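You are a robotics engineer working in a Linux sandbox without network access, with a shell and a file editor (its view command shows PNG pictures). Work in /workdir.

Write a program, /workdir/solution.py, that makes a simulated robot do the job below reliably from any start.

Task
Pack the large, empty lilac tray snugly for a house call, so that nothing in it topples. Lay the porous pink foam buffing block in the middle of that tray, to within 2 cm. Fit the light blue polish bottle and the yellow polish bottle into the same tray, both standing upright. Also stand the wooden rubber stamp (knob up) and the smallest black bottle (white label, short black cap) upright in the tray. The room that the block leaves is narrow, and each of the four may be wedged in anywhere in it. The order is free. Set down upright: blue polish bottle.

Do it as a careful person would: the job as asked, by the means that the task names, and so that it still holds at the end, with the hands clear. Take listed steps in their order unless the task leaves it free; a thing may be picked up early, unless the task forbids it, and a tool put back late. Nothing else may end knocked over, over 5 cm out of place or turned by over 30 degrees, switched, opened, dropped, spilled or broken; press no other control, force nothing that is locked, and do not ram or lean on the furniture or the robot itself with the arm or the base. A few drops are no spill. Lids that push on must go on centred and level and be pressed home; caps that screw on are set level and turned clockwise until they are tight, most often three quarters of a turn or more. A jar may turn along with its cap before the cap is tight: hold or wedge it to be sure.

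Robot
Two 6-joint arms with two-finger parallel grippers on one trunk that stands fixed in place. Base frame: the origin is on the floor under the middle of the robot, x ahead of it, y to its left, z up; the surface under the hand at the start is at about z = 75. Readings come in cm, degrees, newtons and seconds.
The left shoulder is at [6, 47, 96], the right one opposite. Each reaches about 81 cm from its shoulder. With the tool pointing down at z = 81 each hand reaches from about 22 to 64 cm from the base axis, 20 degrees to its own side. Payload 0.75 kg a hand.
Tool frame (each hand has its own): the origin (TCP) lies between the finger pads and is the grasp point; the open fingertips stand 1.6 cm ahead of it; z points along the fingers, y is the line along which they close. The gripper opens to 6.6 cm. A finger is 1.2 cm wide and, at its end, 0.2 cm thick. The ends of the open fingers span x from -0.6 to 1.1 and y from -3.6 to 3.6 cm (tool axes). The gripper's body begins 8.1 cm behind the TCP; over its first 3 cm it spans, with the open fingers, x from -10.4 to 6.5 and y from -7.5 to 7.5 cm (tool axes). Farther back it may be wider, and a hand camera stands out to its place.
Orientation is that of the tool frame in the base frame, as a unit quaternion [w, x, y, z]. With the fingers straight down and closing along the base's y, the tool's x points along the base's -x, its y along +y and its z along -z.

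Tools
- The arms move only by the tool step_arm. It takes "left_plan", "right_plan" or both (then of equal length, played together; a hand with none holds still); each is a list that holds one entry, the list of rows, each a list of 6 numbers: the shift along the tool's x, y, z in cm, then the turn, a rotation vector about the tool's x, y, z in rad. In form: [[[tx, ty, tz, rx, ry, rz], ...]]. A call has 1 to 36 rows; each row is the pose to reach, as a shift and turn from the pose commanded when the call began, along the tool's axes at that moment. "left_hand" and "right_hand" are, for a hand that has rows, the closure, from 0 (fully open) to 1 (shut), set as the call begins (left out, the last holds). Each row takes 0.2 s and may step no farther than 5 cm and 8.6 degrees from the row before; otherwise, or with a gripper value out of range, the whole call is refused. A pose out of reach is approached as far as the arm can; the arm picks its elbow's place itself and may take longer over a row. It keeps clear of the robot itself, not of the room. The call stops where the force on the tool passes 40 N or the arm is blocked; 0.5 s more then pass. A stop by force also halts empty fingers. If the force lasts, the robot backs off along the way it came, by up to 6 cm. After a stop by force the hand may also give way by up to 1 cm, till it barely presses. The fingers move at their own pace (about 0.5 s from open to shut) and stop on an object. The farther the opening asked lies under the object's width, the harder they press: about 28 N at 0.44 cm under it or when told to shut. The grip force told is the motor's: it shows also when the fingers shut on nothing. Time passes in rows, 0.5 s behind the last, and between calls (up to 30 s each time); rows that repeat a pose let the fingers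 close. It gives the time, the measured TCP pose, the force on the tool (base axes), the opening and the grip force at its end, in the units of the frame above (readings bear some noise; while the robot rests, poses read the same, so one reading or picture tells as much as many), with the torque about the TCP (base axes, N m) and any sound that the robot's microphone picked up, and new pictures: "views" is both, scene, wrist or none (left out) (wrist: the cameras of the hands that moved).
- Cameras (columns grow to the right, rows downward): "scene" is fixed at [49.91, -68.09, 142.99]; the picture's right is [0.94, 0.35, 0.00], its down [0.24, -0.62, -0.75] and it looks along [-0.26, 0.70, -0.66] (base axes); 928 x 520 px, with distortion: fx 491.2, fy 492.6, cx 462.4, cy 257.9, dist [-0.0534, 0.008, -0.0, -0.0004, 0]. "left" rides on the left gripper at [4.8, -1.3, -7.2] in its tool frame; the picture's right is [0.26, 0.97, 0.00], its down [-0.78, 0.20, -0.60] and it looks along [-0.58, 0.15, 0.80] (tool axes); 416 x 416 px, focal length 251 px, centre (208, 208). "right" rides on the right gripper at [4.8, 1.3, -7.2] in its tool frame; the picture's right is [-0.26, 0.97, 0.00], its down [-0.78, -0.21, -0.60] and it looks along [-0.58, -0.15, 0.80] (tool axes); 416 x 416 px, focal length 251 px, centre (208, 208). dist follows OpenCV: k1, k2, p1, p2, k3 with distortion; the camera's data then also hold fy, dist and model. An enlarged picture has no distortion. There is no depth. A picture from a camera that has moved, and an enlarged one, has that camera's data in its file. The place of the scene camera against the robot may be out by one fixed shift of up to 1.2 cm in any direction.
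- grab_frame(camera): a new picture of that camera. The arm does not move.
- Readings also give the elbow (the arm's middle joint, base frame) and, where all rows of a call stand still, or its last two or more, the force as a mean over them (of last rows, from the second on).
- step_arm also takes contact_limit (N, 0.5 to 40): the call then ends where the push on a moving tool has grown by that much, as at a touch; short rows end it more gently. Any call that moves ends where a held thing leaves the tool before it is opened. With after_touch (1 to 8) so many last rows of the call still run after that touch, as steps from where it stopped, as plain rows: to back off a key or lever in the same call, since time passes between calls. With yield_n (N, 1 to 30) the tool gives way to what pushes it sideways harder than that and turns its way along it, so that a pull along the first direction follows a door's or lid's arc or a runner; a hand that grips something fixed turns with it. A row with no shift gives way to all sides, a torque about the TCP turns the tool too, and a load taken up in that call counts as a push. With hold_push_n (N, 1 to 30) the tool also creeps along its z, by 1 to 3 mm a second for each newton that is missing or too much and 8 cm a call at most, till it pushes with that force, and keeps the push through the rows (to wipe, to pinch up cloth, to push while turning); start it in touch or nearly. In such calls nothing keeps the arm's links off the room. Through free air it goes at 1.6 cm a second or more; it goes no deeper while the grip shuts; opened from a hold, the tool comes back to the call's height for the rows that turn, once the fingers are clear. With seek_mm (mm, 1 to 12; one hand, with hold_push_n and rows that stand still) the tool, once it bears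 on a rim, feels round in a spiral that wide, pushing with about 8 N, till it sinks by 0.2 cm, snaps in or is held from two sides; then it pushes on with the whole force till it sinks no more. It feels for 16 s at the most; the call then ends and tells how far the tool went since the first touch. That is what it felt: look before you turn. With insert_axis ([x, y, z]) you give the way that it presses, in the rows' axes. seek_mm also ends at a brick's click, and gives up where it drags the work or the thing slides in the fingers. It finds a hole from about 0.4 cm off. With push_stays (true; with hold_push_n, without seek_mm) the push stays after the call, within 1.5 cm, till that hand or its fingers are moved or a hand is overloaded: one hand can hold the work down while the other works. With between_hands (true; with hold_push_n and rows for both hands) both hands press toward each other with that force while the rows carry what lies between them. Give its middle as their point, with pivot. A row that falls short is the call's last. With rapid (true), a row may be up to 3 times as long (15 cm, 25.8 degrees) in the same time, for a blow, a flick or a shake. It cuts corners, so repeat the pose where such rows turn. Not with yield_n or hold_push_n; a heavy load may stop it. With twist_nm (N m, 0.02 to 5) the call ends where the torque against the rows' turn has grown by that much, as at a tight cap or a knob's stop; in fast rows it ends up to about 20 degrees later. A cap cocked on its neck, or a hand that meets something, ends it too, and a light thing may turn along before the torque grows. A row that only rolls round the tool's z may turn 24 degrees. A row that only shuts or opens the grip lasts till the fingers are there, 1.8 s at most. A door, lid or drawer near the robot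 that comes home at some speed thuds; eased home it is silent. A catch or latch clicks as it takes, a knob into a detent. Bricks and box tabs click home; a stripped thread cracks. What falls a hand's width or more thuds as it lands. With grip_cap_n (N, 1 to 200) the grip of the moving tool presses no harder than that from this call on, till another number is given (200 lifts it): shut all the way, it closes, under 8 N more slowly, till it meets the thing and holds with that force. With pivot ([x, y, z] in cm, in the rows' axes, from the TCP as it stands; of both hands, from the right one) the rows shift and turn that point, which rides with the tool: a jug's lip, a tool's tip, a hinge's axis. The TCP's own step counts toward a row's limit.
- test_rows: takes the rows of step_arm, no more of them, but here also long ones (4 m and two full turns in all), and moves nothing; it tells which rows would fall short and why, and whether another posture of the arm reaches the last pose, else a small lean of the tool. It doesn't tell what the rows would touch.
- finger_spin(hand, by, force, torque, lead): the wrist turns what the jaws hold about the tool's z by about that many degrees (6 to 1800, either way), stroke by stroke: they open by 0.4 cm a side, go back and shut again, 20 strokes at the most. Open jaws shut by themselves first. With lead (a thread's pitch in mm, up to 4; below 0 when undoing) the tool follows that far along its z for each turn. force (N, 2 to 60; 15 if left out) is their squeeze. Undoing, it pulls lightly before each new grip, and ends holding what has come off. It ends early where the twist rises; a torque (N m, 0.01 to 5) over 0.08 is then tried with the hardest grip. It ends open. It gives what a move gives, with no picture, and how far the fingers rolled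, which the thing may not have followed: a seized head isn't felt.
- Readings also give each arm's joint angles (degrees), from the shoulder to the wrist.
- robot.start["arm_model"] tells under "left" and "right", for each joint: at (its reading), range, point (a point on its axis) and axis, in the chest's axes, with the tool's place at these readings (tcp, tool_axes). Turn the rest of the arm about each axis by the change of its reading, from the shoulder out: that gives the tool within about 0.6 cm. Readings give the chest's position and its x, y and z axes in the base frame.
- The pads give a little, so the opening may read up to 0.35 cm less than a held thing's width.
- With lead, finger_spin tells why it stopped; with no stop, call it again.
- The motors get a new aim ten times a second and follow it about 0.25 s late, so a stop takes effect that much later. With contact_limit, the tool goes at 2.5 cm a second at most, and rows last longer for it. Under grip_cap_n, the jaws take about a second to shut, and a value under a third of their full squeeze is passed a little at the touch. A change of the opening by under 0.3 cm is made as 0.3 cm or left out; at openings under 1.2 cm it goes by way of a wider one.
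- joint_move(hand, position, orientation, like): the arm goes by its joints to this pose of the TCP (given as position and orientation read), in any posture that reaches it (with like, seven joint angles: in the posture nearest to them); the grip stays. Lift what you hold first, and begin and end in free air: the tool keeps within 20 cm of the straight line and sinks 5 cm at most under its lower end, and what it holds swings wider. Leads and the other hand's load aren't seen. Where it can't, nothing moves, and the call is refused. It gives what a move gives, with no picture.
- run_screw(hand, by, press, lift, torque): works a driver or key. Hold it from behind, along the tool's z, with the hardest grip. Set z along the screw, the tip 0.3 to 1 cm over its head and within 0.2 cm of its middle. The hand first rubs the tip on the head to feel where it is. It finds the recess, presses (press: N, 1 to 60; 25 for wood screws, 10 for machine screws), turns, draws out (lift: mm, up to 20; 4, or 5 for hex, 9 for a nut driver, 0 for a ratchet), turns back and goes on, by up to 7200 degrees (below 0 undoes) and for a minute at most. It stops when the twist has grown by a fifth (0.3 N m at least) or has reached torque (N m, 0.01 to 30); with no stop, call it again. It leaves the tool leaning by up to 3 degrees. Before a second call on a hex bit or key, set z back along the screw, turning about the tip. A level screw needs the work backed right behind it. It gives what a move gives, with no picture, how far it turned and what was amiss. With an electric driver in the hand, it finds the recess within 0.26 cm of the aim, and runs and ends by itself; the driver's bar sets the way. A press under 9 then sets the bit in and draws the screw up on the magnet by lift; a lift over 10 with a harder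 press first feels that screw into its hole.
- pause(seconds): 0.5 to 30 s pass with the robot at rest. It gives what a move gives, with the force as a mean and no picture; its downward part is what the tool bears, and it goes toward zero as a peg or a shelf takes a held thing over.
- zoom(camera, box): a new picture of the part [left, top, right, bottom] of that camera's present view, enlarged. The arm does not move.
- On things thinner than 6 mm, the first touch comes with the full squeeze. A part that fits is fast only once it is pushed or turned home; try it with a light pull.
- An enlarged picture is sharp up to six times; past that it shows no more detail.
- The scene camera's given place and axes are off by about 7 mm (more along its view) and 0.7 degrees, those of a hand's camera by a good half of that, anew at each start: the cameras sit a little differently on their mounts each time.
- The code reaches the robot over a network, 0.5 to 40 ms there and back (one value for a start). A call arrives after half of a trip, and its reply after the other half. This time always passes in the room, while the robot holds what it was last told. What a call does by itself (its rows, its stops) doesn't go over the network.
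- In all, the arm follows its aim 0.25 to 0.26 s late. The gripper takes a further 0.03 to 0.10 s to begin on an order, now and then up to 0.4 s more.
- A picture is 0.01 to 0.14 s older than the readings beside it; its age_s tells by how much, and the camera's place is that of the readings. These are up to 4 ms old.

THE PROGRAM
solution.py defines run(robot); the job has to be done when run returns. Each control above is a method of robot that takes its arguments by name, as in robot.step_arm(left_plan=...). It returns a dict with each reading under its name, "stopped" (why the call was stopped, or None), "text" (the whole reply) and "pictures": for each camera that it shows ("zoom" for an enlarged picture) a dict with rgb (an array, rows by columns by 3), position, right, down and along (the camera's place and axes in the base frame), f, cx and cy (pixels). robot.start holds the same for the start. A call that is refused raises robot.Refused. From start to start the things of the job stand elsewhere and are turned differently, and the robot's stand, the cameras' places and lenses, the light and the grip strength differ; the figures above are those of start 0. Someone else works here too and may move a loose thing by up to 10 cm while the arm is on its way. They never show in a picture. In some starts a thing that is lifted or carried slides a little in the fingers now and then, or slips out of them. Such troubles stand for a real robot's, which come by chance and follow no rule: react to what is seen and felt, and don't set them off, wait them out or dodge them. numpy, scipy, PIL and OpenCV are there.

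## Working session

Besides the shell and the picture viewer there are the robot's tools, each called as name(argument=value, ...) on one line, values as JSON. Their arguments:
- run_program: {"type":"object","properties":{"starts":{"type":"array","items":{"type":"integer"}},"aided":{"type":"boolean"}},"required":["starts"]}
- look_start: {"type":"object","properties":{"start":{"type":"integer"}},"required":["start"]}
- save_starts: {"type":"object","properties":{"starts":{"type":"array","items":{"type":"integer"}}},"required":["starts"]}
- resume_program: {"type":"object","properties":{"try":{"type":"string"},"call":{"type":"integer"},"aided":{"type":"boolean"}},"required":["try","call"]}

Start 0 reads:
time: 0.0
left_position: [31.15, 16.92, 108.99]
left_orientation: [-0.004, 0.0, 1.0, 0.004]
left_contact_force: [-0.3, -0.7, -0.5]
left_torque: [-0.02, -0.02, -0.02]
left_width: 6.6
left_finger_force: 0.1
left_joint angles: [50.1, 7.3, 0.0, 75.1, 0.0, 98.3, 50.1]
left_elbow: [12.21, 39.51, 125.0]
right_position: [27.05, -10.48, 107.39]
right_orientation: [-0.003, -0.001, 1.0, -0.004]
right_contact_force: [0.0, -0.1, 0.8]
right_torque: [-0.04, 0.01, 0.01]
right_width: 6.6
right_finger_force: 0.1
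right_joint angles: [60.1, 13.0, 0.0, 70.3, 0.0, 97.3, 59.9]
right_elbow: [12.3, -36.1, 123.9]
chest position: [-0.01, 0.01, 95.98]
chest axes: [[1.0, 0.0, 0.0], [0.0, 1.0, 0.0], [0.0, 0.0, 1.0]]
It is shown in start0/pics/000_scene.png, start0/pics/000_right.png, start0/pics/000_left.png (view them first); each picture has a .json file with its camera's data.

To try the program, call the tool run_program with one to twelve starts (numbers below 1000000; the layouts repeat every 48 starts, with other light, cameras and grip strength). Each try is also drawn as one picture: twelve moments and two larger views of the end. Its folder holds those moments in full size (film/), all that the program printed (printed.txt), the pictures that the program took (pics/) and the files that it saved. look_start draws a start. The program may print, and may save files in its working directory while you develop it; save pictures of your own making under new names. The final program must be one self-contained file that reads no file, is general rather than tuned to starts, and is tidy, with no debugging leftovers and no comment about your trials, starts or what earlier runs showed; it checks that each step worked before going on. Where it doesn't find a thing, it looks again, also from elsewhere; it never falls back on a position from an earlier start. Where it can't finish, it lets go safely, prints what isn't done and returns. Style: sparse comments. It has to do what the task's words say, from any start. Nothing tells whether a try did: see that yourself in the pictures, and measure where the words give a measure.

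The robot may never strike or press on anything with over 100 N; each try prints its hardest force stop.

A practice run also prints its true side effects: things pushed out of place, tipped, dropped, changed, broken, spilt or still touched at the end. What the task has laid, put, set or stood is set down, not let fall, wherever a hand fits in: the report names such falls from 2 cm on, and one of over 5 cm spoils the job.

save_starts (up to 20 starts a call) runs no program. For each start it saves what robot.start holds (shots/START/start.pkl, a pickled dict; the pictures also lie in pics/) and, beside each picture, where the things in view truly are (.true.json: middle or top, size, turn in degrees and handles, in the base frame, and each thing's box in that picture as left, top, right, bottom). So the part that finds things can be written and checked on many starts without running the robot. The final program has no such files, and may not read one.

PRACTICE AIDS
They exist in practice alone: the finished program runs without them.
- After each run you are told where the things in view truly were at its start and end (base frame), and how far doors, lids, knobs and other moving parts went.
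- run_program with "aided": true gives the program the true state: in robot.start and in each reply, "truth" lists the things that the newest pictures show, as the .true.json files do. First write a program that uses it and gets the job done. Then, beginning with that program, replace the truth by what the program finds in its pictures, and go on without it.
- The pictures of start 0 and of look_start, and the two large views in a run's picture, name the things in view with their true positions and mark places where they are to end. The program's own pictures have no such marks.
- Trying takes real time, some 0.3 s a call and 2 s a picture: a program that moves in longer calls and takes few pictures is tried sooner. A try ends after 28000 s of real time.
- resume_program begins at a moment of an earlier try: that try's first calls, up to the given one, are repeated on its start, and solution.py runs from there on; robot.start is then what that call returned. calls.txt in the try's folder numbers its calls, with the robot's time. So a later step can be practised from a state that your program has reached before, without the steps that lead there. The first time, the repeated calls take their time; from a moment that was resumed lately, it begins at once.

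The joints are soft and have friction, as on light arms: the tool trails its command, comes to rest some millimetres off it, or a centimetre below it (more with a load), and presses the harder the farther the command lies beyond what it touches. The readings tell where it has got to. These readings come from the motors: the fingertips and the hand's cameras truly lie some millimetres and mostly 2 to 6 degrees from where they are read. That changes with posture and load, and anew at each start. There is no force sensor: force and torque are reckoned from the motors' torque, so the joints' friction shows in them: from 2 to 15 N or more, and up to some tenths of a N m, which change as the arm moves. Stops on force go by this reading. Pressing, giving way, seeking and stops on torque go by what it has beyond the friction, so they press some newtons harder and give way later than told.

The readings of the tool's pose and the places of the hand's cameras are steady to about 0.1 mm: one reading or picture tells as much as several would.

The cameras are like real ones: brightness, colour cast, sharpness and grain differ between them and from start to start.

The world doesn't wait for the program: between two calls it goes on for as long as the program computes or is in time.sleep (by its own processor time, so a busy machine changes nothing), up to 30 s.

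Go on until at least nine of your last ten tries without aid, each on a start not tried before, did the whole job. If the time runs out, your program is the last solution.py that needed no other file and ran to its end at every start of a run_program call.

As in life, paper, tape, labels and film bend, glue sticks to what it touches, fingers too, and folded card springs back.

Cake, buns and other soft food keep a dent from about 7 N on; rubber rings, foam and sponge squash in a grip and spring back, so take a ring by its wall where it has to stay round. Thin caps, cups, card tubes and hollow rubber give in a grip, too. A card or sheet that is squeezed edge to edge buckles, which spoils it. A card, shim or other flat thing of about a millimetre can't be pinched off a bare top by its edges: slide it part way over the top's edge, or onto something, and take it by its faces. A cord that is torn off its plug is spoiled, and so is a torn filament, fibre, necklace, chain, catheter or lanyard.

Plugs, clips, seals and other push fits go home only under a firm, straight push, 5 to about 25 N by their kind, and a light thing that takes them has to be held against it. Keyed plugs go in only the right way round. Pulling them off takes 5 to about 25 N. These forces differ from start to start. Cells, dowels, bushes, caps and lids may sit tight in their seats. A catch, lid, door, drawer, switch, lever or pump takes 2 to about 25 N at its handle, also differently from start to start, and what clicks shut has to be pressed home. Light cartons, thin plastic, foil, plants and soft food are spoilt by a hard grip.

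```bash
cd /workdir; ls -laR . | head -50; cat start0/pics/*.json; nproc; free -g; python3 -c "import cv2, scipy, numpy; print(cv2.__version__, scipy.__version__, numpy.__version__)"; pip list 2>/dev/null
```

```text
.:
total 16
drwxr-xr-x  4 agent agent 4096 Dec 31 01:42 .
drwxr-xr-x 22 root  root  4096 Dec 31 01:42 ..
drwxr-xr-x  2 agent agent 4096 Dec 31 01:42 pics
drwxr-xr-x  3 agent agent 4096 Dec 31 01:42 start0

./pics:
total 8
drwxr-xr-x 2 agent agent 4096 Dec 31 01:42 .
drwxr-xr-x 4 agent agent 4096 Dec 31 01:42 ..

./start0:
total 12
drwxr-xr-x 3 agent agent 4096 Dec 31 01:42 .
drwxr-xr-x 4 agent agent 4096 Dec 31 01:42 ..
drwxr-xr-x 2 agent agent 4096 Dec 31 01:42 pics

./start0/pics:
total 1232
drwxr-xr-x 2 agent agent   4096 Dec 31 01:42 .
drwxr-xr-x 3 agent agent   4096 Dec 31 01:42 ..
-rw-r--r-- 1 agent agent    195 Jan  1  1970 000_left.json
-rw-r--r-- 1 agent agent 218974 Jan  1  1970 000_left.png
-rw-r--r-- 1 agent agent    198 Jan  1  1970 000_right.json
-rw-r--r-- 1 agent agent 273520 Jan  1  1970 000_right.png
-rw-r--r-- 1 agent agent    271 Jan  1  1970 000_scene.json
-rw-r--r-- 1 agent agent 743668 Jan  1  1970 000_scene.png
{"position": [26.32, 15.55, 116.38], "right": [-0.2567, 0.9665, 0.0121], "down": [0.7798, 0.1997, 0.5934], "along": [0.571, 0.1618, -0.8049], "f": 251.2, "cx": 208.0, "cy": 208.0, "age_s": 0.131}{"position": [22.14, -9.12, 114.57], "right": [0.2528, 0.9675, -0.0082], "down": [0.7793, -0.1986, 0.5943], "along": [0.5734, -0.1567, -0.8041], "f": 251.2, "cx": 208.0, "cy": 208.0, "age_s": 0.125}{"position": [49.91, -68.09, 142.99], "right": [0.9353, 0.3537, 0.0], "down": [0.2352, -0.622, -0.7469], "along": [-0.2642, 0.6986, -0.6649], "f": 491.2, "cx": 462.4, "cy": 257.9, "fy": 492.6, "dist": [-0.0534, 0.008, -0.0, -0.0004, 0], "model":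 "radial", "age_s": 0.115}2
               total        used        free      shared  buff/cache   available
Mem:               3           0           3           0           0           3
Swap:              0           0           0
4.12.0 1.16.1 2.3.5
```

View /workdir/start0/pics/000_scene.png

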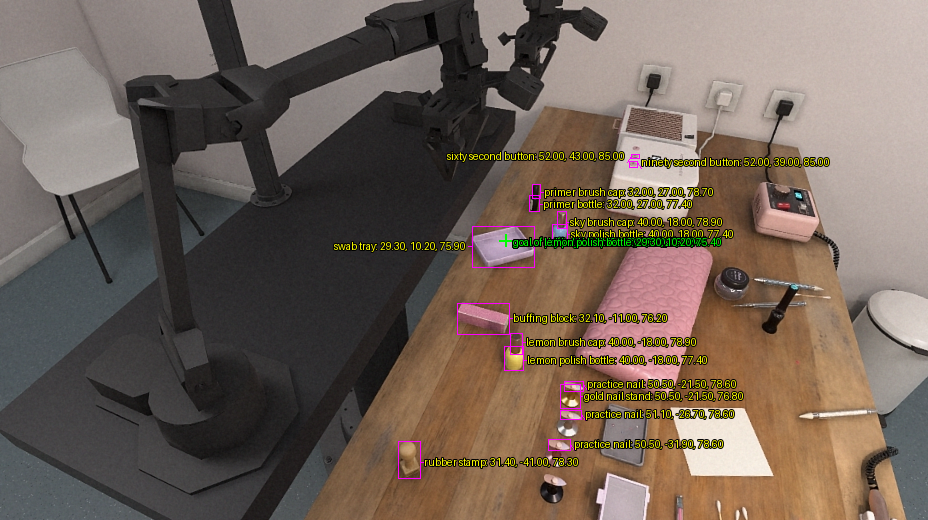

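View /workdir/start0/pics/000_right.png

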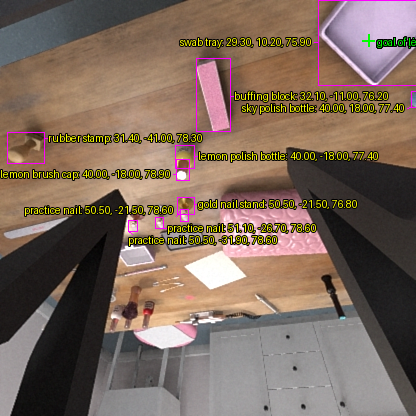

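View /workdir/start0/pics/000_left.png

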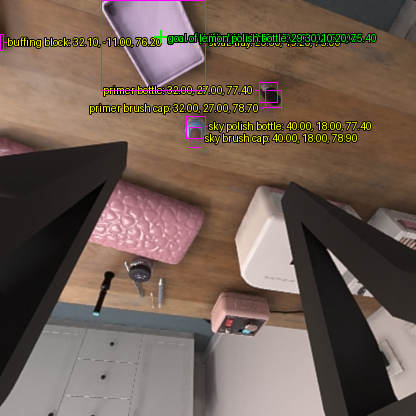

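save_starts(starts=[0,1,2,3,4,5,6,7,8,9,10,11,12,13,14,15,16,17,18,19])

```text
shots/0: start.pkl, pics/000_scene.true.json, pics/000_right.true.json, pics/000_left.true.json
shots/1: start.pkl, pics/000_scene.true.json, pics/000_right.true.json, pics/000_left.true.json
shots/2: start.pkl, pics/000_scene.true.json, pics/000_right.true.json, pics/000_left.true.json
shots/3: start.pkl, pics/000_scene.true.json, pics/000_right.true.json, pics/000_left.true.json
shots/4: start.pkl, pics/000_scene.true.json, pics/000_right.true.json, pics/000_left.true.json
shots/5: start.pkl, pics/000_scene.true.json, pics/000_right.true.json, pics/000_left.true.json
shots/6: start.pkl, pics/000_scene.true.json, pics/000_right.true.json, pics/000_left.true.json
shots/7: start.pkl, pics/000_scene.true.json, pics/000_right.true.json, pics/000_left.true.json
shots/8: start.pkl, pics/000_scene.true.json, pics/000_right.true.json, pics/000_left.true.json
shots/9: start.pkl, pics/000_scene.true.json, pics/000_right.true.json, pics/000_left.true.json
shots/10: start.pkl, pics/000_scene.true.json, pics/000_right.true.json, pics/000_left.true.json
shots/11: start.pkl, pics/000_scene.true.json, pics/000_right.true.json, pics/000_left.true.json
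shots/12: start.pkl, pics/000_scene.true.json, pics/000_right.true.json, pics/000_left.true.json
shots/13: start.pkl, pics/000_scene.true.json, pics/000_right.true.json, pics/000_left.true.json
shots/14: start.pkl, pics/000_scene.true.json, pics/000_right.true.json, pics/000_left.true.json
shots/15: start.pkl, pics/000_scene.true.json, pics/000_right.true.json, pics/000_left.true.json
shots/16: start.pkl, pics/000_scene.true.json, pics/000_right.true.json, pics/000_left.true.json
shots/17: start.pkl, pics/000_scene.true.json, pics/000_right.true.json, pics/000_left.true.json
shots/18: start.pkl, pics/000_scene.true.json, pics/000_right.true.json, pics/000_left.true.json
shots/19: start.pkl, pics/000_scene.true.json, pics/000_right.true.json, pics/000_left.true.json
```

```bash
cd /workdir; ls shots/0 shots/0/pics; cat shots/0/pics/000_scene.true.json; echo; python3 -c "
import pickle
d=pickle.load(open('shots/0/start.pkl','rb'))
for k,v in d.items():
    if k=='pictures':
        for c,p in v.items(): print(c,{a:(b.shape if hasattr(b,'shape') else b) for a,b in p.items()})
    else: print(k,v)
"
```

```text
shots/0:
pics
start.pkl

shots/0/pics:
000_left.json
000_left.png
000_left.true.json
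000_right.json
000_right.png
000_right.true.json
000_scene.json
000_scene.png
000_scene.true.json
{"time_s": 0.0, "things": [{"name": "buffing block", "centre": [32.1, -11.0, 76.2], "size": [9.0, 2.5, 2.5], "yaw": 0.0, "tilt": 0, "foot_top_z": [75.0, 77.5], "box": [457, 303, 509, 334]}, {"name": "swab tray", "top": [29.3, 10.2, 75.4], "size": [10.4, 8.4], "yaw": -139.0}, {"name": "primer bottle", "centre": [32.0, 27.0, 77.4], "size": [2.0, 2.0, 4.9], "yaw": -90.0, "tilt": 0, "foot_top_z": [75.0, 79.9], "box": [529, 195, 539, 211]}, {"name": "rubber stamp", "centre": [31.4, -41.0, 78.3], "size": [2.4, 2.4, 6.6], "yaw": 47.0, "tilt": 0, "foot_top_z": [75.0, 81.6], "handles": [[31.4, -41.0, 80.4]], "box": [398, 441, 420, 478]}, {"name": "sky polish bottle", "centre": [40.0, 18.0, 77.4], "size": [3.0, 3.0, 4.8], "yaw": -90.0, "tilt": 0, "foot_top_z": [75.0, 79.8], "box": [552, 224, 567, 242]}, {"name": "lemon polish bottle", "centre": [40.0, -18.0, 77.4], "size": [3.0, 3.0, 4.8], "yaw": -90.0, "tilt": 0, "foot_top_z": [75.0, 79.8], "box": [504, 346, 523, 370]}, {"name": "sky brush cap", "centre": [40.0, 18.0, 78.9], "size": [1.9, 1.8, 6.6], "yaw": -90.0, "tilt": 0, "foot_top_z": [75.6, 82.2], "box": [557, 211, 566, 228]}, {"name": "primer brush cap", "centre": [32.0, 27.0, 78.7], "size": [1.6, 1.6, 6.2], "yaw": -90.0, "tilt": 0, "foot_top_z": [75.6, 81.8], "box": [532, 184, 540, 198]}, {"name": "lemon brush cap", "centre": [40.0, -18.0, 78.9], "size": [1.9, 1.8, 6.6], "yaw": -90.0, "tilt": 0, "foot_top_z": [75.6, 82.2], "box": [510, 333, 522, 354]}, {"name": "swab tray", "centre": [29.3, 10.2, 75.9], "size": [11.0, 9.0, 1.8], "yaw": -139.0, "tilt": 0, "foot_top_z": [75.0, 76.8], "box": [472, 226, 534, 267]}, {"name": "practice nail", "centre": [50.5, -21.5, 78.6], "size": [2.9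, 1.2, 0.3], "yaw": 0.0, "tilt": 0, "foot_top_z": [78.5, 78.7], "box": [564, 381, 583, 391]}, {"name": "ninety second button", "centre": [52.0, 39.0, 85.0], "handles": [[52.0, 39.0, 85.2]], "moves": "slides", "axis": [0.0, 0.0, -1.0], "now": -0.0, "shut_open": [0.0, 0.2], "box": [629, 161, 637, 167]}, {"name": "gold nail stand", "centre": [50.5, -21.5, 76.8], "size": [3.2, 3.2, 3.6], "yaw": 0.0, "tilt": 0, "foot_top_z": [75.0, 78.6], "box": [560, 384, 580, 408]}, {"name": "practice nail", "centre": [51.1, -26.7, 78.6], "size": [2.9, 1.2, 0.3], "yaw": 0.0, "tilt": 0, "foot_top_z": [78.5, 78.7], "box": [560, 410, 581, 419]}, {"name": "sixty second button", "centre": [52.0, 43.0, 85.0], "handles": [[52.0, 43.0, 85.2]], "moves": "slides", "axis": [0.0, 0.0, -1.0], "now": -0.0, "shut_open": [0.0, 0.2], "box": [631, 154, 639, 158]}, {"name": "practice nail", "centre": [50.5, -31.9, 78.6], "size": [2.9, 1.2, 0.3], "yaw": 0.0, "tilt": 0, "foot_top_z": [78.5, 78.7], "box": [548, 439, 570, 450]}]}
stopped None
text time: 0.0
left_position: [31.15, 16.92, 108.99]
left_orientation: [-0.004, 0.0, 1.0, 0.004]
left_contact_force: [-0.3, -0.7, -0.5]
left_torque: [-0.02, -0.02, -0.02]
left_width: 6.6
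left_finger_force: 0.1
left_joint angles: [50.1, 7.3, 0.0, 75.1, 0.0, 98.3, 50.1]
left_elbow: [12.21, 39.51, 125.0]
right_position: [27.05, -10.48, 107.39]
right_orientation: [-0.003, -0.001, 1.0, -0.004]
right_contact_force: [0.0, -0.1, 0.8]
right_torque: [-0.04, 0.01, 0.01]
right_width: 6.6
right_finger_force: 0.1
right_joint angles: [60.1, 13.0, 0.0, 70.3, 0.0, 97.3, 59.9]
right_elbow: [12.3, -36.1, 123.9]
chest position: [-0.01, 0.01, 95.98]
chest axes: [[1.0, 0.0, 0.0], [0.0, 1.0, 0.0], [0.0, 0.0, 1.0]]
time 0.0
left_position [31.15, 16.92, 108.99]
left_orientation [-0.004, 0.0, 1.0, 0.004]
left_contact_force [-0.3, -0.7, -0.5]
left_torque [-0.02, -0.02, -0.02]
left_width 6.6
left_finger_force 0.1
left_joint angles [50.1, 7.3, 0.0, 75.1, 0.0, 98.3, 50.1]
left_elbow [12.21, 39.51, 125.0]
right_position [27.05, -10.48, 107.39]
right_orientation [-0.003, -0.001, 1.0, -0.004]
right_contact_force [0.0, -0.1, 0.8]
right_torque [-0.04, 0.01, 0.01]
right_width 6.6
right_finger_force 0.1
right_joint angles [60.1, 13.0, 0.0, 70.3, 0.0, 97.3, 59.9]
right_elbow [12.3, -36.1, 123.9]
chest position [-0.01, 0.01, 95.98]
chest axes [[1.0, 0.0, 0.0], [0.0, 1.0, 0.0], [0.0, 0.0, 1.0]]
scene {'position': (3,), 'right': (3,), 'down': (3,), 'along': (3,), 'f': 491.2, 'cx': 462.4, 'cy': 257.9, 'fy': 492.6, 'dist': (5,), 'model': 'radial', 'age_s': 0.115, 'rgb': (520, 928, 3)}
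right {'position': (3,), 'right': (3,), 'down': (3,), 'along': (3,), 'f': 251.2, 'cx': 208.0, 'cy': 208.0, 'age_s': 0.125, 'rgb': (416, 416, 3)}
left {'position': (3,), 'right': (3,), 'down': (3,), 'along': (3,), 'f': 251.2, 'cx': 208.0, 'cy': 208.0, 'age_s': 0.131, 'rgb': (416, 416, 3)}
arm_model {'left': {'at': [50.14, 7.29, 0.0, 75.12, -0.01, 98.3, 50.06], 'range': [[-175.0, 175.0], [-104.0, 70.0], [0.0, 0.0], [2.0, 178.0], [-175.0, 175.0], [-105.0, 126.0], [-175.0, 175.0]], 'point': [[6.0, 47.0, -4.81], [6.0, 47.0, 0.0], [6.0, 47.0, 0.0], [12.22, 39.55, 29.0], [24.93, 24.33, 31.65], [31.28, 16.72, 32.97], [31.2, 16.82, 22.49]], 'axis': [[0.0, 0.0, -1.0], [0.7676, 0.641, 0.0], [0.0, 0.0, 0.0], [0.7676, 0.641, 0.0], [-0.6353, 0.7608, -0.1322], [0.7676, 0.641, 0.0001], [0.0077, -0.0095, 0.9999]], 'slides': [False, False, False, False, False, False, False], 'tcp': [31.14, 16.91, 12.99], 'tool_axes': [[-1.0, 0.0005, 0.0069], [0.0005, 1.0, 0.0095], [-0.0069, 0.0095, -0.9999]]}, 'right': {'at': [60.07, 13.01, 0.0, 70.32, 0.04, 97.25, 59.92], 'range': [[-175.0, 175.0], [-104.0, 70.0], [0.0, 0.0], [2.0, 178.0], [-175.0, 175.0], [-105.0, 126.0], [-175.0, 175.0]], 'point': [[6.0, -47.0, -4.8], [6.0, -47.0, 0.0], [6.0, -47.0, 0.0], [12.27, -36.12, 27.89], [22.18, -18.9, 30.21], [27.13, -10.3, 31.37], [27.08, -10.39, 20.9]], 'axis': [[0.0, 0.0, 1.0], [-0.8666, 0.499, 0.0], [0.0, 0.0, 0.0], [-0.8666, 0.499, 0.0], [0.4956, 0.8607, 0.1162], [-0.8666, 0.4989, 0.0007], [-0.0057, -0.0085, -0.9999]], 'slides': [False, False, False, False, False, False, False], 'tcp': [27.03, -10.47, 11.4], 'tool_axes': [[-1.0, -0.0018, 0.0049], [-0.0019, 1.0, -0.0085], [-0.0049, -0.0085, -1.0]]}}
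```

save_starts(starts=[20,21,22,23,24,25,26,27,28,29,30,31])

```text
shots/20: start.pkl, pics/000_scene.true.json, pics/000_right.true.json, pics/000_left.true.json
shots/21: start.pkl, pics/000_scene.true.json, pics/000_right.true.json, pics/000_left.true.json
shots/22: start.pkl, pics/000_scene.true.json, pics/000_right.true.json, pics/000_left.true.json
shots/23: start.pkl, pics/000_scene.true.json, pics/000_right.true.json, pics/000_left.true.json
shots/24: start.pkl, pics/000_scene.true.json, pics/000_right.true.json, pics/000_left.true.json
shots/25: start.pkl, pics/000_scene.true.json, pics/000_right.true.json, pics/000_left.true.json
shots/26: start.pkl, pics/000_scene.true.json, pics/000_right.true.json, pics/000_left.true.json
shots/27: start.pkl, pics/000_scene.true.json, pics/000_right.true.json, pics/000_left.true.json
shots/28: start.pkl, pics/000_scene.true.json, pics/000_right.true.json, pics/000_left.true.json
shots/29: start.pkl, pics/000_scene.true.json, pics/000_right.true.json, pics/000_left.true.json
shots/30: start.pkl, pics/000_scene.true.json, pics/000_right.true.json, pics/000_left.true.json
shots/31: start.pkl, pics/000_scene.true.json, pics/000_right.true.json, pics/000_left.true.json
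```

```bash
cd /workdir; cat > tab.py <<'E'
import json,pickle,glob
import numpy as np
for s in range(32):
    th={}
    for c in ['scene','left','right']:
        for t in json.load(open(f'shots/{s}/pics/000_{c}.true.json'))['things']:
            if 'centre' in t and 'size' in t: th.setdefault(t['name'],t)
    d=pickle.load(open(f'shots/{s}/start.pkl','rb'))
    o=f'{s:2d} '
    for n in ['swab tray','buffing block','sky polish bottle','lemon polish bottle','primer bottle','rubber stamp']:
        t=th.get(n)
        o+=f"| {n[:4]} "+(f"{t['centre'][0]:5.1f} {t['centre'][1]:5.1f} {t['yaw']:5.0f}" if t else ' none')
    print(o)
    print('    ',th['swab tray']['size'],th['swab tray']['foot_top_z'],th['buffing block']['size'],th.get('rubber stamp',{}).get('size'),d['left_position'],d['right_position'],d['pictures']['scene']['position'],d['pictures']['scene']['f'], [n for n in th if n not in ['swab tray','buffing block','sky polish bottle','lemon polish bottle','primer bottle','rubber stamp','practice nail','gold nail stand'] and 'cap' not in n])
E
python3 tab.py
python3 - <<'E'
from PIL import Image
for k in range(4):
    im=Image.new('RGB',(928*2,520*4))
    for i in range(8):
        im.paste(Image.open(f'/workdir/shots/{k*8+i}/pics/000_scene.png'),((i%2)*928,(i//2)*520))
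    im.save(f'/tmp/m{k}.png')
E
```

```text
 0 | swab  29.3  10.2  -139| buff  32.1 -11.0     0| sky   40.0  18.0   -90| lemo  40.0 -18.0   -90| prim  32.0  27.0   -90| rubb  31.4 -41.0    47
     [11.0, 9.0, 1.8] [75.0, 76.8] [9.0, 2.5, 2.5] [2.4, 2.4, 6.6] [31.15, 16.92, 108.99] [27.05, -10.48, 107.39] [ 49.91 -68.09 142.99] 491.2 []
 1 | swab  43.3  11.1   173| buff  29.5  -1.4     0| sky   45.0  23.0   -90| lemo  45.0 -13.0   -90| prim  37.0  32.0   -90| rubb  41.8 -31.9   -74
     [11.0, 9.0, 1.8] [75.0, 76.8] [9.0, 2.5, 2.5] [2.4, 2.4, 6.6] [36.23, 20.88, 102.79] [34.74, -6.79, 97.2] [ 74.07   0.65 160.45] 653.6 ['silver nail stand']
 2 | swab  38.5   9.9   171| buff  26.8  -4.1     0| sky   40.0  23.0   -90| lemo  40.0 -13.0   -90| prim  32.0  32.0   -90| rubb  29.8 -20.7    19
     [11.0, 9.0, 1.8] [75.0, 76.8] [9.0, 2.5, 2.5] [2.4, 2.4, 6.6] [35.21, 22.65, 107.99] [35.01, -5.23, 100.24] [ 66.56  48.37 143.17] 570.5 ['silver nail stand', 'pink nail stand']
 3 | swab  33.8  11.6   150| buff  33.2 -15.3     0| sky   45.0  18.0   -90| lemo  45.0 -18.0   -90| prim  37.0  27.0   -90| rubb  27.2 -23.4    48
     [11.0, 9.0, 1.8] [75.0, 76.8] [9.0, 2.5, 2.5] [2.4, 2.4, 6.6] [41.16, 25.85, 101.3] [38.99, -15.06, 97.23] [ -4.4  -34.2  158.82] 490.8 ['silver nail stand']
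 4 | swab  34.8   6.0    28| buff  31.6  -7.0     0| sky   45.0  23.0   -90| lemo  45.0 -13.0   -90| prim  37.0  32.0   -90| rubb  39.5 -36.7   -60
     [11.0, 9.0, 1.8] [75.0, 76.8] [9.0, 2.5, 2.5] [2.4, 2.4, 6.6] [36.46, 20.57, 103.14] [33.56, -11.17, 99.62] [ 63.88  59.57 134.8 ] 535.9 ['silver nail stand', 'pink nail stand']
 5 | swab  30.8   3.9   159| buff  34.5  -7.5     0| sky   35.0  18.0   -90| lemo  35.0 -18.0   -90| prim  27.0  27.0   -90| rubb  38.1 -25.4   -41
     [11.0, 9.0, 1.8] [75.0, 76.8] [9.0, 2.5, 2.5] [2.4, 2.4, 6.6] [32.31, 14.4, 100.22] [33.34, -11.85, 99.86] [ 59.2   54.56 136.  ] 608.6 ['silver nail stand']
 6 | swab  35.5   0.7  -141| buff  39.0 -22.8     0| sky   45.0  18.0   -90| lemo  45.0 -18.0   -90| prim  37.0  27.0   -90| rubb  34.8 -38.9   124
     [11.0, 9.0, 1.8] [75.0, 76.8] [9.0, 2.5, 2.5] [2.4, 2.4, 6.6] [33.59, 11.34, 101.28] [26.01, -12.79, 108.12] [ 70.17  30.14 156.59] 540.3 []
 7 | swab  32.0   2.7  -114| buff  31.4 -14.1     0| sky   40.0  13.0   -90| lemo  40.0 -23.0   -90| prim  32.0  22.0   -90| rubb  25.0 -21.9    -5
     [11.0, 9.0, 1.8] [75.0, 76.8] [9.0, 2.5, 2.5] [2.4, 2.4, 6.6] [33.77, 10.6, 101.83] [27.31, -9.83, 108.75] [ 85.13 -19.   184.08] 663.4 ['gel curing lamp']
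 8 | swab  none| buff  35.7 -27.3     0| sky   40.0  13.0   -90| lemo  40.0 -23.0   -90| prim  32.0  22.0   -90| rubb  26.5 -32.9   -49Traceback (most recent call last):
  File "/workdir/tab.py", line 14, in <module>
    print('    ',th['swab tray']['size'],th['swab tray']['foot_top_z'],th['buffing block']['size'],th.get('rubber stamp',{}).get('size'),d['left_position'],d['right_position'],d['pictures']['scene']['position'],d['pictures']['scene']['f'], [n for n in th if n not in ['swab tray','buffing block','sky polish bottle','lemon polish bottle','primer bottle','rubber stamp','practice nail','gold nail stand'] and 'cap' not in n])
                 ~~^^^^^^^^^^^^^
KeyError: 'swab tray'
```

View /tmp/m0.png

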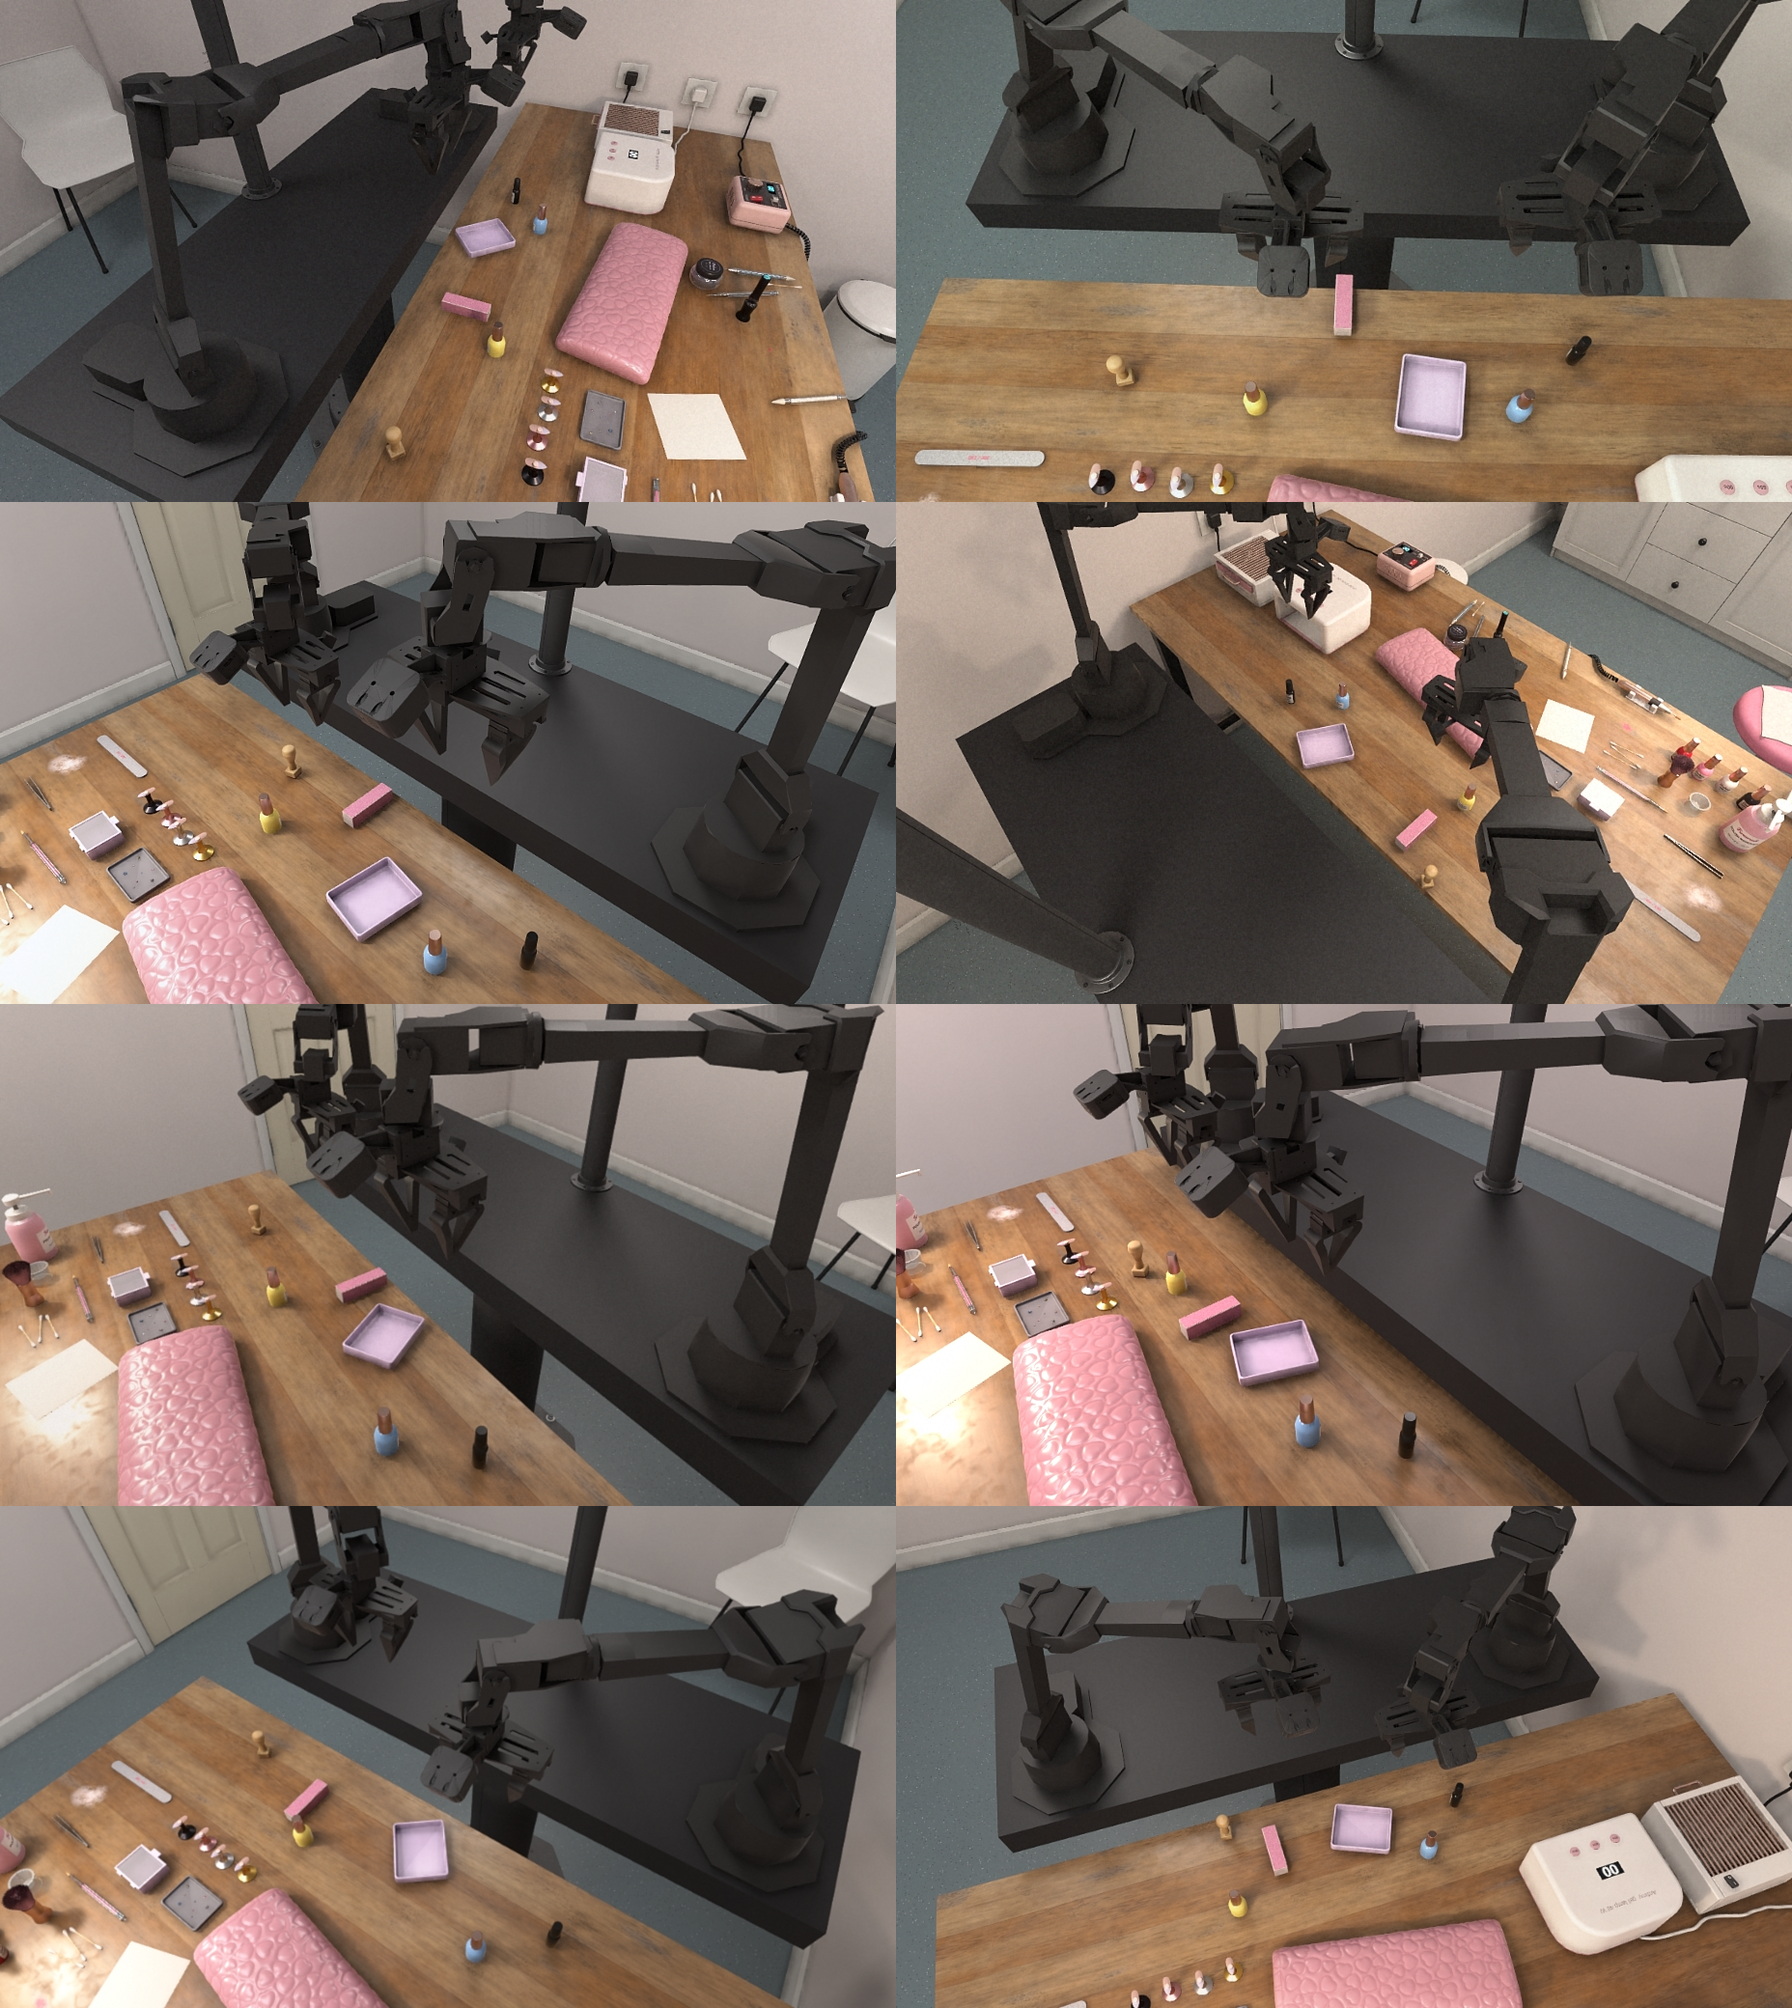

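```bash
cd /workdir; cat > tab.py <<'E'
import json,pickle,glob
import numpy as np
for s in range(32):
    th={};sc=set()
    for c in ['scene','left','right']:
        for t in json.load(open(f'shots/{s}/pics/000_{c}.true.json'))['things']:
            if 'centre' in t and 'size' in t:
                th.setdefault(t['name'],t)
                if c=='scene': sc.add(t['name'])
    d=pickle.load(open(f'shots/{s}/start.pkl','rb'))
    o=f'{s:2d} '
    for n in ['swab tray','buffing block','sky polish bottle','lemon polish bottle','primer bottle','rubber stamp']:
        t=th.get(n)
        o+=f"|{n[:3]}{' ' if n in sc else '*'}"+(f"{t['centre'][0]:5.1f} {t['centre'][1]:5.1f} {t['yaw']:4.0f}" if t else '      none      ')
    print(o,d['pictures']['scene']['position'].round(),th.get('swab tray',{}).get('size'))
E
python3 tab.py
```

```text
 0 |swa  29.3  10.2 -139|buf  32.1 -11.0    0|sky  40.0  18.0  -90|lem  40.0 -18.0  -90|pri  32.0  27.0  -90|rub  31.4 -41.0   47 [ 50. -68. 143.] [11.0, 9.0, 1.8]
 1 |swa  43.3  11.1  173|buf  29.5  -1.4    0|sky  45.0  23.0  -90|lem  45.0 -13.0  -90|pri  37.0  32.0  -90|rub  41.8 -31.9  -74 [ 74.   1. 160.] [11.0, 9.0, 1.8]
 2 |swa  38.5   9.9  171|buf  26.8  -4.1    0|sky  40.0  23.0  -90|lem  40.0 -13.0  -90|pri  32.0  32.0  -90|rub  29.8 -20.7   19 [ 67.  48. 143.] [11.0, 9.0, 1.8]
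 3 |swa  33.8  11.6  150|buf  33.2 -15.3    0|sky  45.0  18.0  -90|lem  45.0 -18.0  -90|pri  37.0  27.0  -90|rub  27.2 -23.4   48 [ -4. -34. 159.] [11.0, 9.0, 1.8]
 4 |swa  34.8   6.0   28|buf  31.6  -7.0    0|sky  45.0  23.0  -90|lem  45.0 -13.0  -90|pri  37.0  32.0  -90|rub  39.5 -36.7  -60 [ 64.  60. 135.] [11.0, 9.0, 1.8]
 5 |swa  30.8   3.9  159|buf  34.5  -7.5    0|sky  35.0  18.0  -90|lem  35.0 -18.0  -90|pri  27.0  27.0  -90|rub  38.1 -25.4  -41 [ 59.  55. 136.] [11.0, 9.0, 1.8]
 6 |swa  35.5   0.7 -141|buf  39.0 -22.8    0|sky  45.0  18.0  -90|lem  45.0 -18.0  -90|pri  37.0  27.0  -90|rub  34.8 -38.9  124 [ 70.  30. 157.] [11.0, 9.0, 1.8]
 7 |swa  32.0   2.7 -114|buf  31.4 -14.1    0|sky  40.0  13.0  -90|lem  40.0 -23.0  -90|pri  32.0  22.0  -90|rub  25.0 -21.9   -5 [ 85. -19. 184.] [11.0, 9.0, 1.8]
 8 |swa*      none      |buf  35.7 -27.3    0|sky  40.0  13.0  -90|lem  40.0 -23.0  -90|pri  32.0  22.0  -90|rub  26.5 -32.9  -49 [ 66.  36. 147.] None
 9 |swa  31.2   7.3  -82|buf  32.1 -22.9    0|sky  40.0  18.0  -90|lem  40.0 -18.0  -90|pri  32.0  27.0  -90|rub  41.4 -36.1  132 [ 72.  63. 177.] [11.0, 9.0, 1.8]
10 |swa  36.7   9.6  175|buf  35.3  -7.3    0|sky  35.0  23.0  -90|lem  35.0 -13.0  -90|pri  27.0  32.0  -90|rub  22.1 -29.6  -97 [ 63. -44. 152.] [11.0, 9.0, 1.8]
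11 |swa  27.4  -0.4  106|buf  26.2 -12.4    0|sky  40.0  13.0  -90|lem  40.0 -23.0  -90|pri  32.0  22.0  -90|rub  33.8 -28.5  176 [ 60.  45. 140.] [11.0, 9.0, 1.8]
12 |swa*      none      |buf  26.7 -23.1    0|sky  35.0  18.0  -90|lem  35.0 -18.0  -90|pri  27.0  27.0  -90|rub  20.5 -34.8   20 [106.  52. 160.] None
13 |swa  44.0   6.1  -85|buf  24.2 -11.8    0|sky  40.0  23.0  -90|lem  40.0 -13.0  -90|pri  32.0  32.0  -90|rub  30.8 -30.2 -169 [ 57. -41. 156.] [11.0, 9.0, 1.8]
14 |swa  34.1  11.7  -96|buf  40.0 -12.6    0|sky  45.0  18.0  -90|lem  45.0 -18.0  -90|pri  37.0  27.0  -90|rub  39.1 -27.9   45 [ 80. -32. 141.] [11.0, 9.0, 1.8]
15 |swa  33.6   2.0   63|buf  28.5 -16.0    0|sky  40.0  18.0  -90|lem  40.0 -18.0  -90|pri  32.0  27.0  -90|rub  43.5 -29.6   96 [ 87.  29. 187.] [11.0, 9.0, 1.8]
16 |swa  30.6  -5.6   50|buf  38.1 -17.5    0|sky  40.0  13.0  -90|lem  40.0 -23.0  -90|pri  32.0  22.0  -90|rub  32.3 -28.2   43 [-19. -39. 147.] [11.0, 9.0, 1.8]
17 |swa*      none      |buf  25.6 -23.8    0|sky  40.0  13.0  -90|lem  40.0 -23.0  -90|pri  32.0  22.0  -90|rub  39.4 -37.5  112 [-24. -39. 153.] None
18 |swa  45.5   3.9   86|buf  39.7  -9.8    0|sky  45.0  18.0  -90|lem  45.0 -18.0  -90|pri  37.0  27.0  -90|rub  31.3 -27.9   92 [ 52.  64. 135.] [11.0, 9.0, 1.8]
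19 |swa  32.7  13.8   -7|buf  34.1 -18.9    0|sky  45.0  23.0  -90|lem  45.0 -13.0  -90|pri  37.0  32.0  -90|rub  45.1 -24.1 -146 [ 68. -29. 154.] [11.0, 9.0, 1.8]
20 |swa  26.1   5.6 -134|buf  31.8  -7.6    0|sky  40.0  18.0  -90|lem  40.0 -18.0  -90|pri  32.0  27.0  -90|rub  38.9 -30.4  -40 [ 70. -51. 135.] [11.0, 9.0, 1.8]
21 |swa  36.3   5.0   47|buf  31.8  -9.7    0|sky  40.0  18.0  -90|lem  40.0 -18.0  -90|pri  32.0  27.0  -90|rub  34.1 -37.7  -34 [ -7.  32. 160.] [11.0, 9.0, 1.8]
22 |swa*      none      |buf  29.1 -12.7    0|sky  40.0  13.0  -90|lem  40.0 -23.0  -90|pri  32.0  22.0  -90|rub  22.2 -28.3   14 [ 85.  47. 171.] None
23 |swa  40.5   7.7   59|buf  36.0  -3.0    0|sky  40.0  23.0  -90|lem  40.0 -13.0  -90|pri  32.0  32.0  -90|rub  38.3 -19.0   81 [ 50. -54. 136.] [11.0, 9.0, 1.8]
24 |swa*      none      |buf  27.7 -19.9    0|sky  40.0  18.0  -90|lem  40.0 -18.0  -90|pri  32.0  27.0  -90|rub  35.2 -16.7   38 [-34. -58. 167.] None
25 |swa  36.0 -11.8   -4|buf  27.4 -26.0    0|sky  35.0  13.0  -90|lem  35.0 -23.0  -90|pri  27.0  22.0  -90|rub  22.8 -31.4  -24 [ 77.  42. 137.] [11.0, 9.0, 1.8]
26 |swa*      none      |buf  33.0 -11.1    0|sky  40.0  13.0  -90|lem  40.0 -23.0  -90|pri  32.0  22.0  -90|rub  34.4 -22.2   16 [ 62.  38. 152.] None
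27 |swa  27.4  -0.3  -78|buf  33.4 -11.6    0|sky  40.0  13.0  -90|lem  40.0 -23.0  -90|pri  32.0  22.0  -90|rub  32.3 -29.6 -156 [ 86.  21. 183.] [11.0, 9.0, 1.8]
28 |swa  30.2   3.3   74|buf  34.2  -7.5    0|sky  40.0  18.0  -90|lem  40.0 -18.0  -90|pri  32.0  27.0  -90|rub  43.7 -32.7  178 [122.  27. 152.] [11.0, 9.0, 1.8]
29 |swa  27.2  -6.2   16|buf  32.8 -20.3    0|sky  40.0  18.0  -90|lem  40.0 -18.0  -90|pri  32.0  27.0  -90|rub  42.4 -30.2  -71 [ 71.  23. 157.] [11.0, 9.0, 1.8]
30 |swa  30.7  -3.8   -2|buf  30.0 -11.4    0|sky  40.0  23.0  -90|lem  40.0 -13.0  -90|pri  32.0  32.0  -90|rub  36.3 -32.2   82 [ 77. -82. 158.] [11.0, 9.0, 1.8]
31 |swa  39.8   1.4   -4|buf  42.6 -17.6    0|sky  45.0  13.0  -90|lem  45.0 -23.0  -90|pri  37.0  22.0  -90|rub  33.5 -34.4  120 [ 80.  40. 133.] [11.0, 9.0, 1.8]
```

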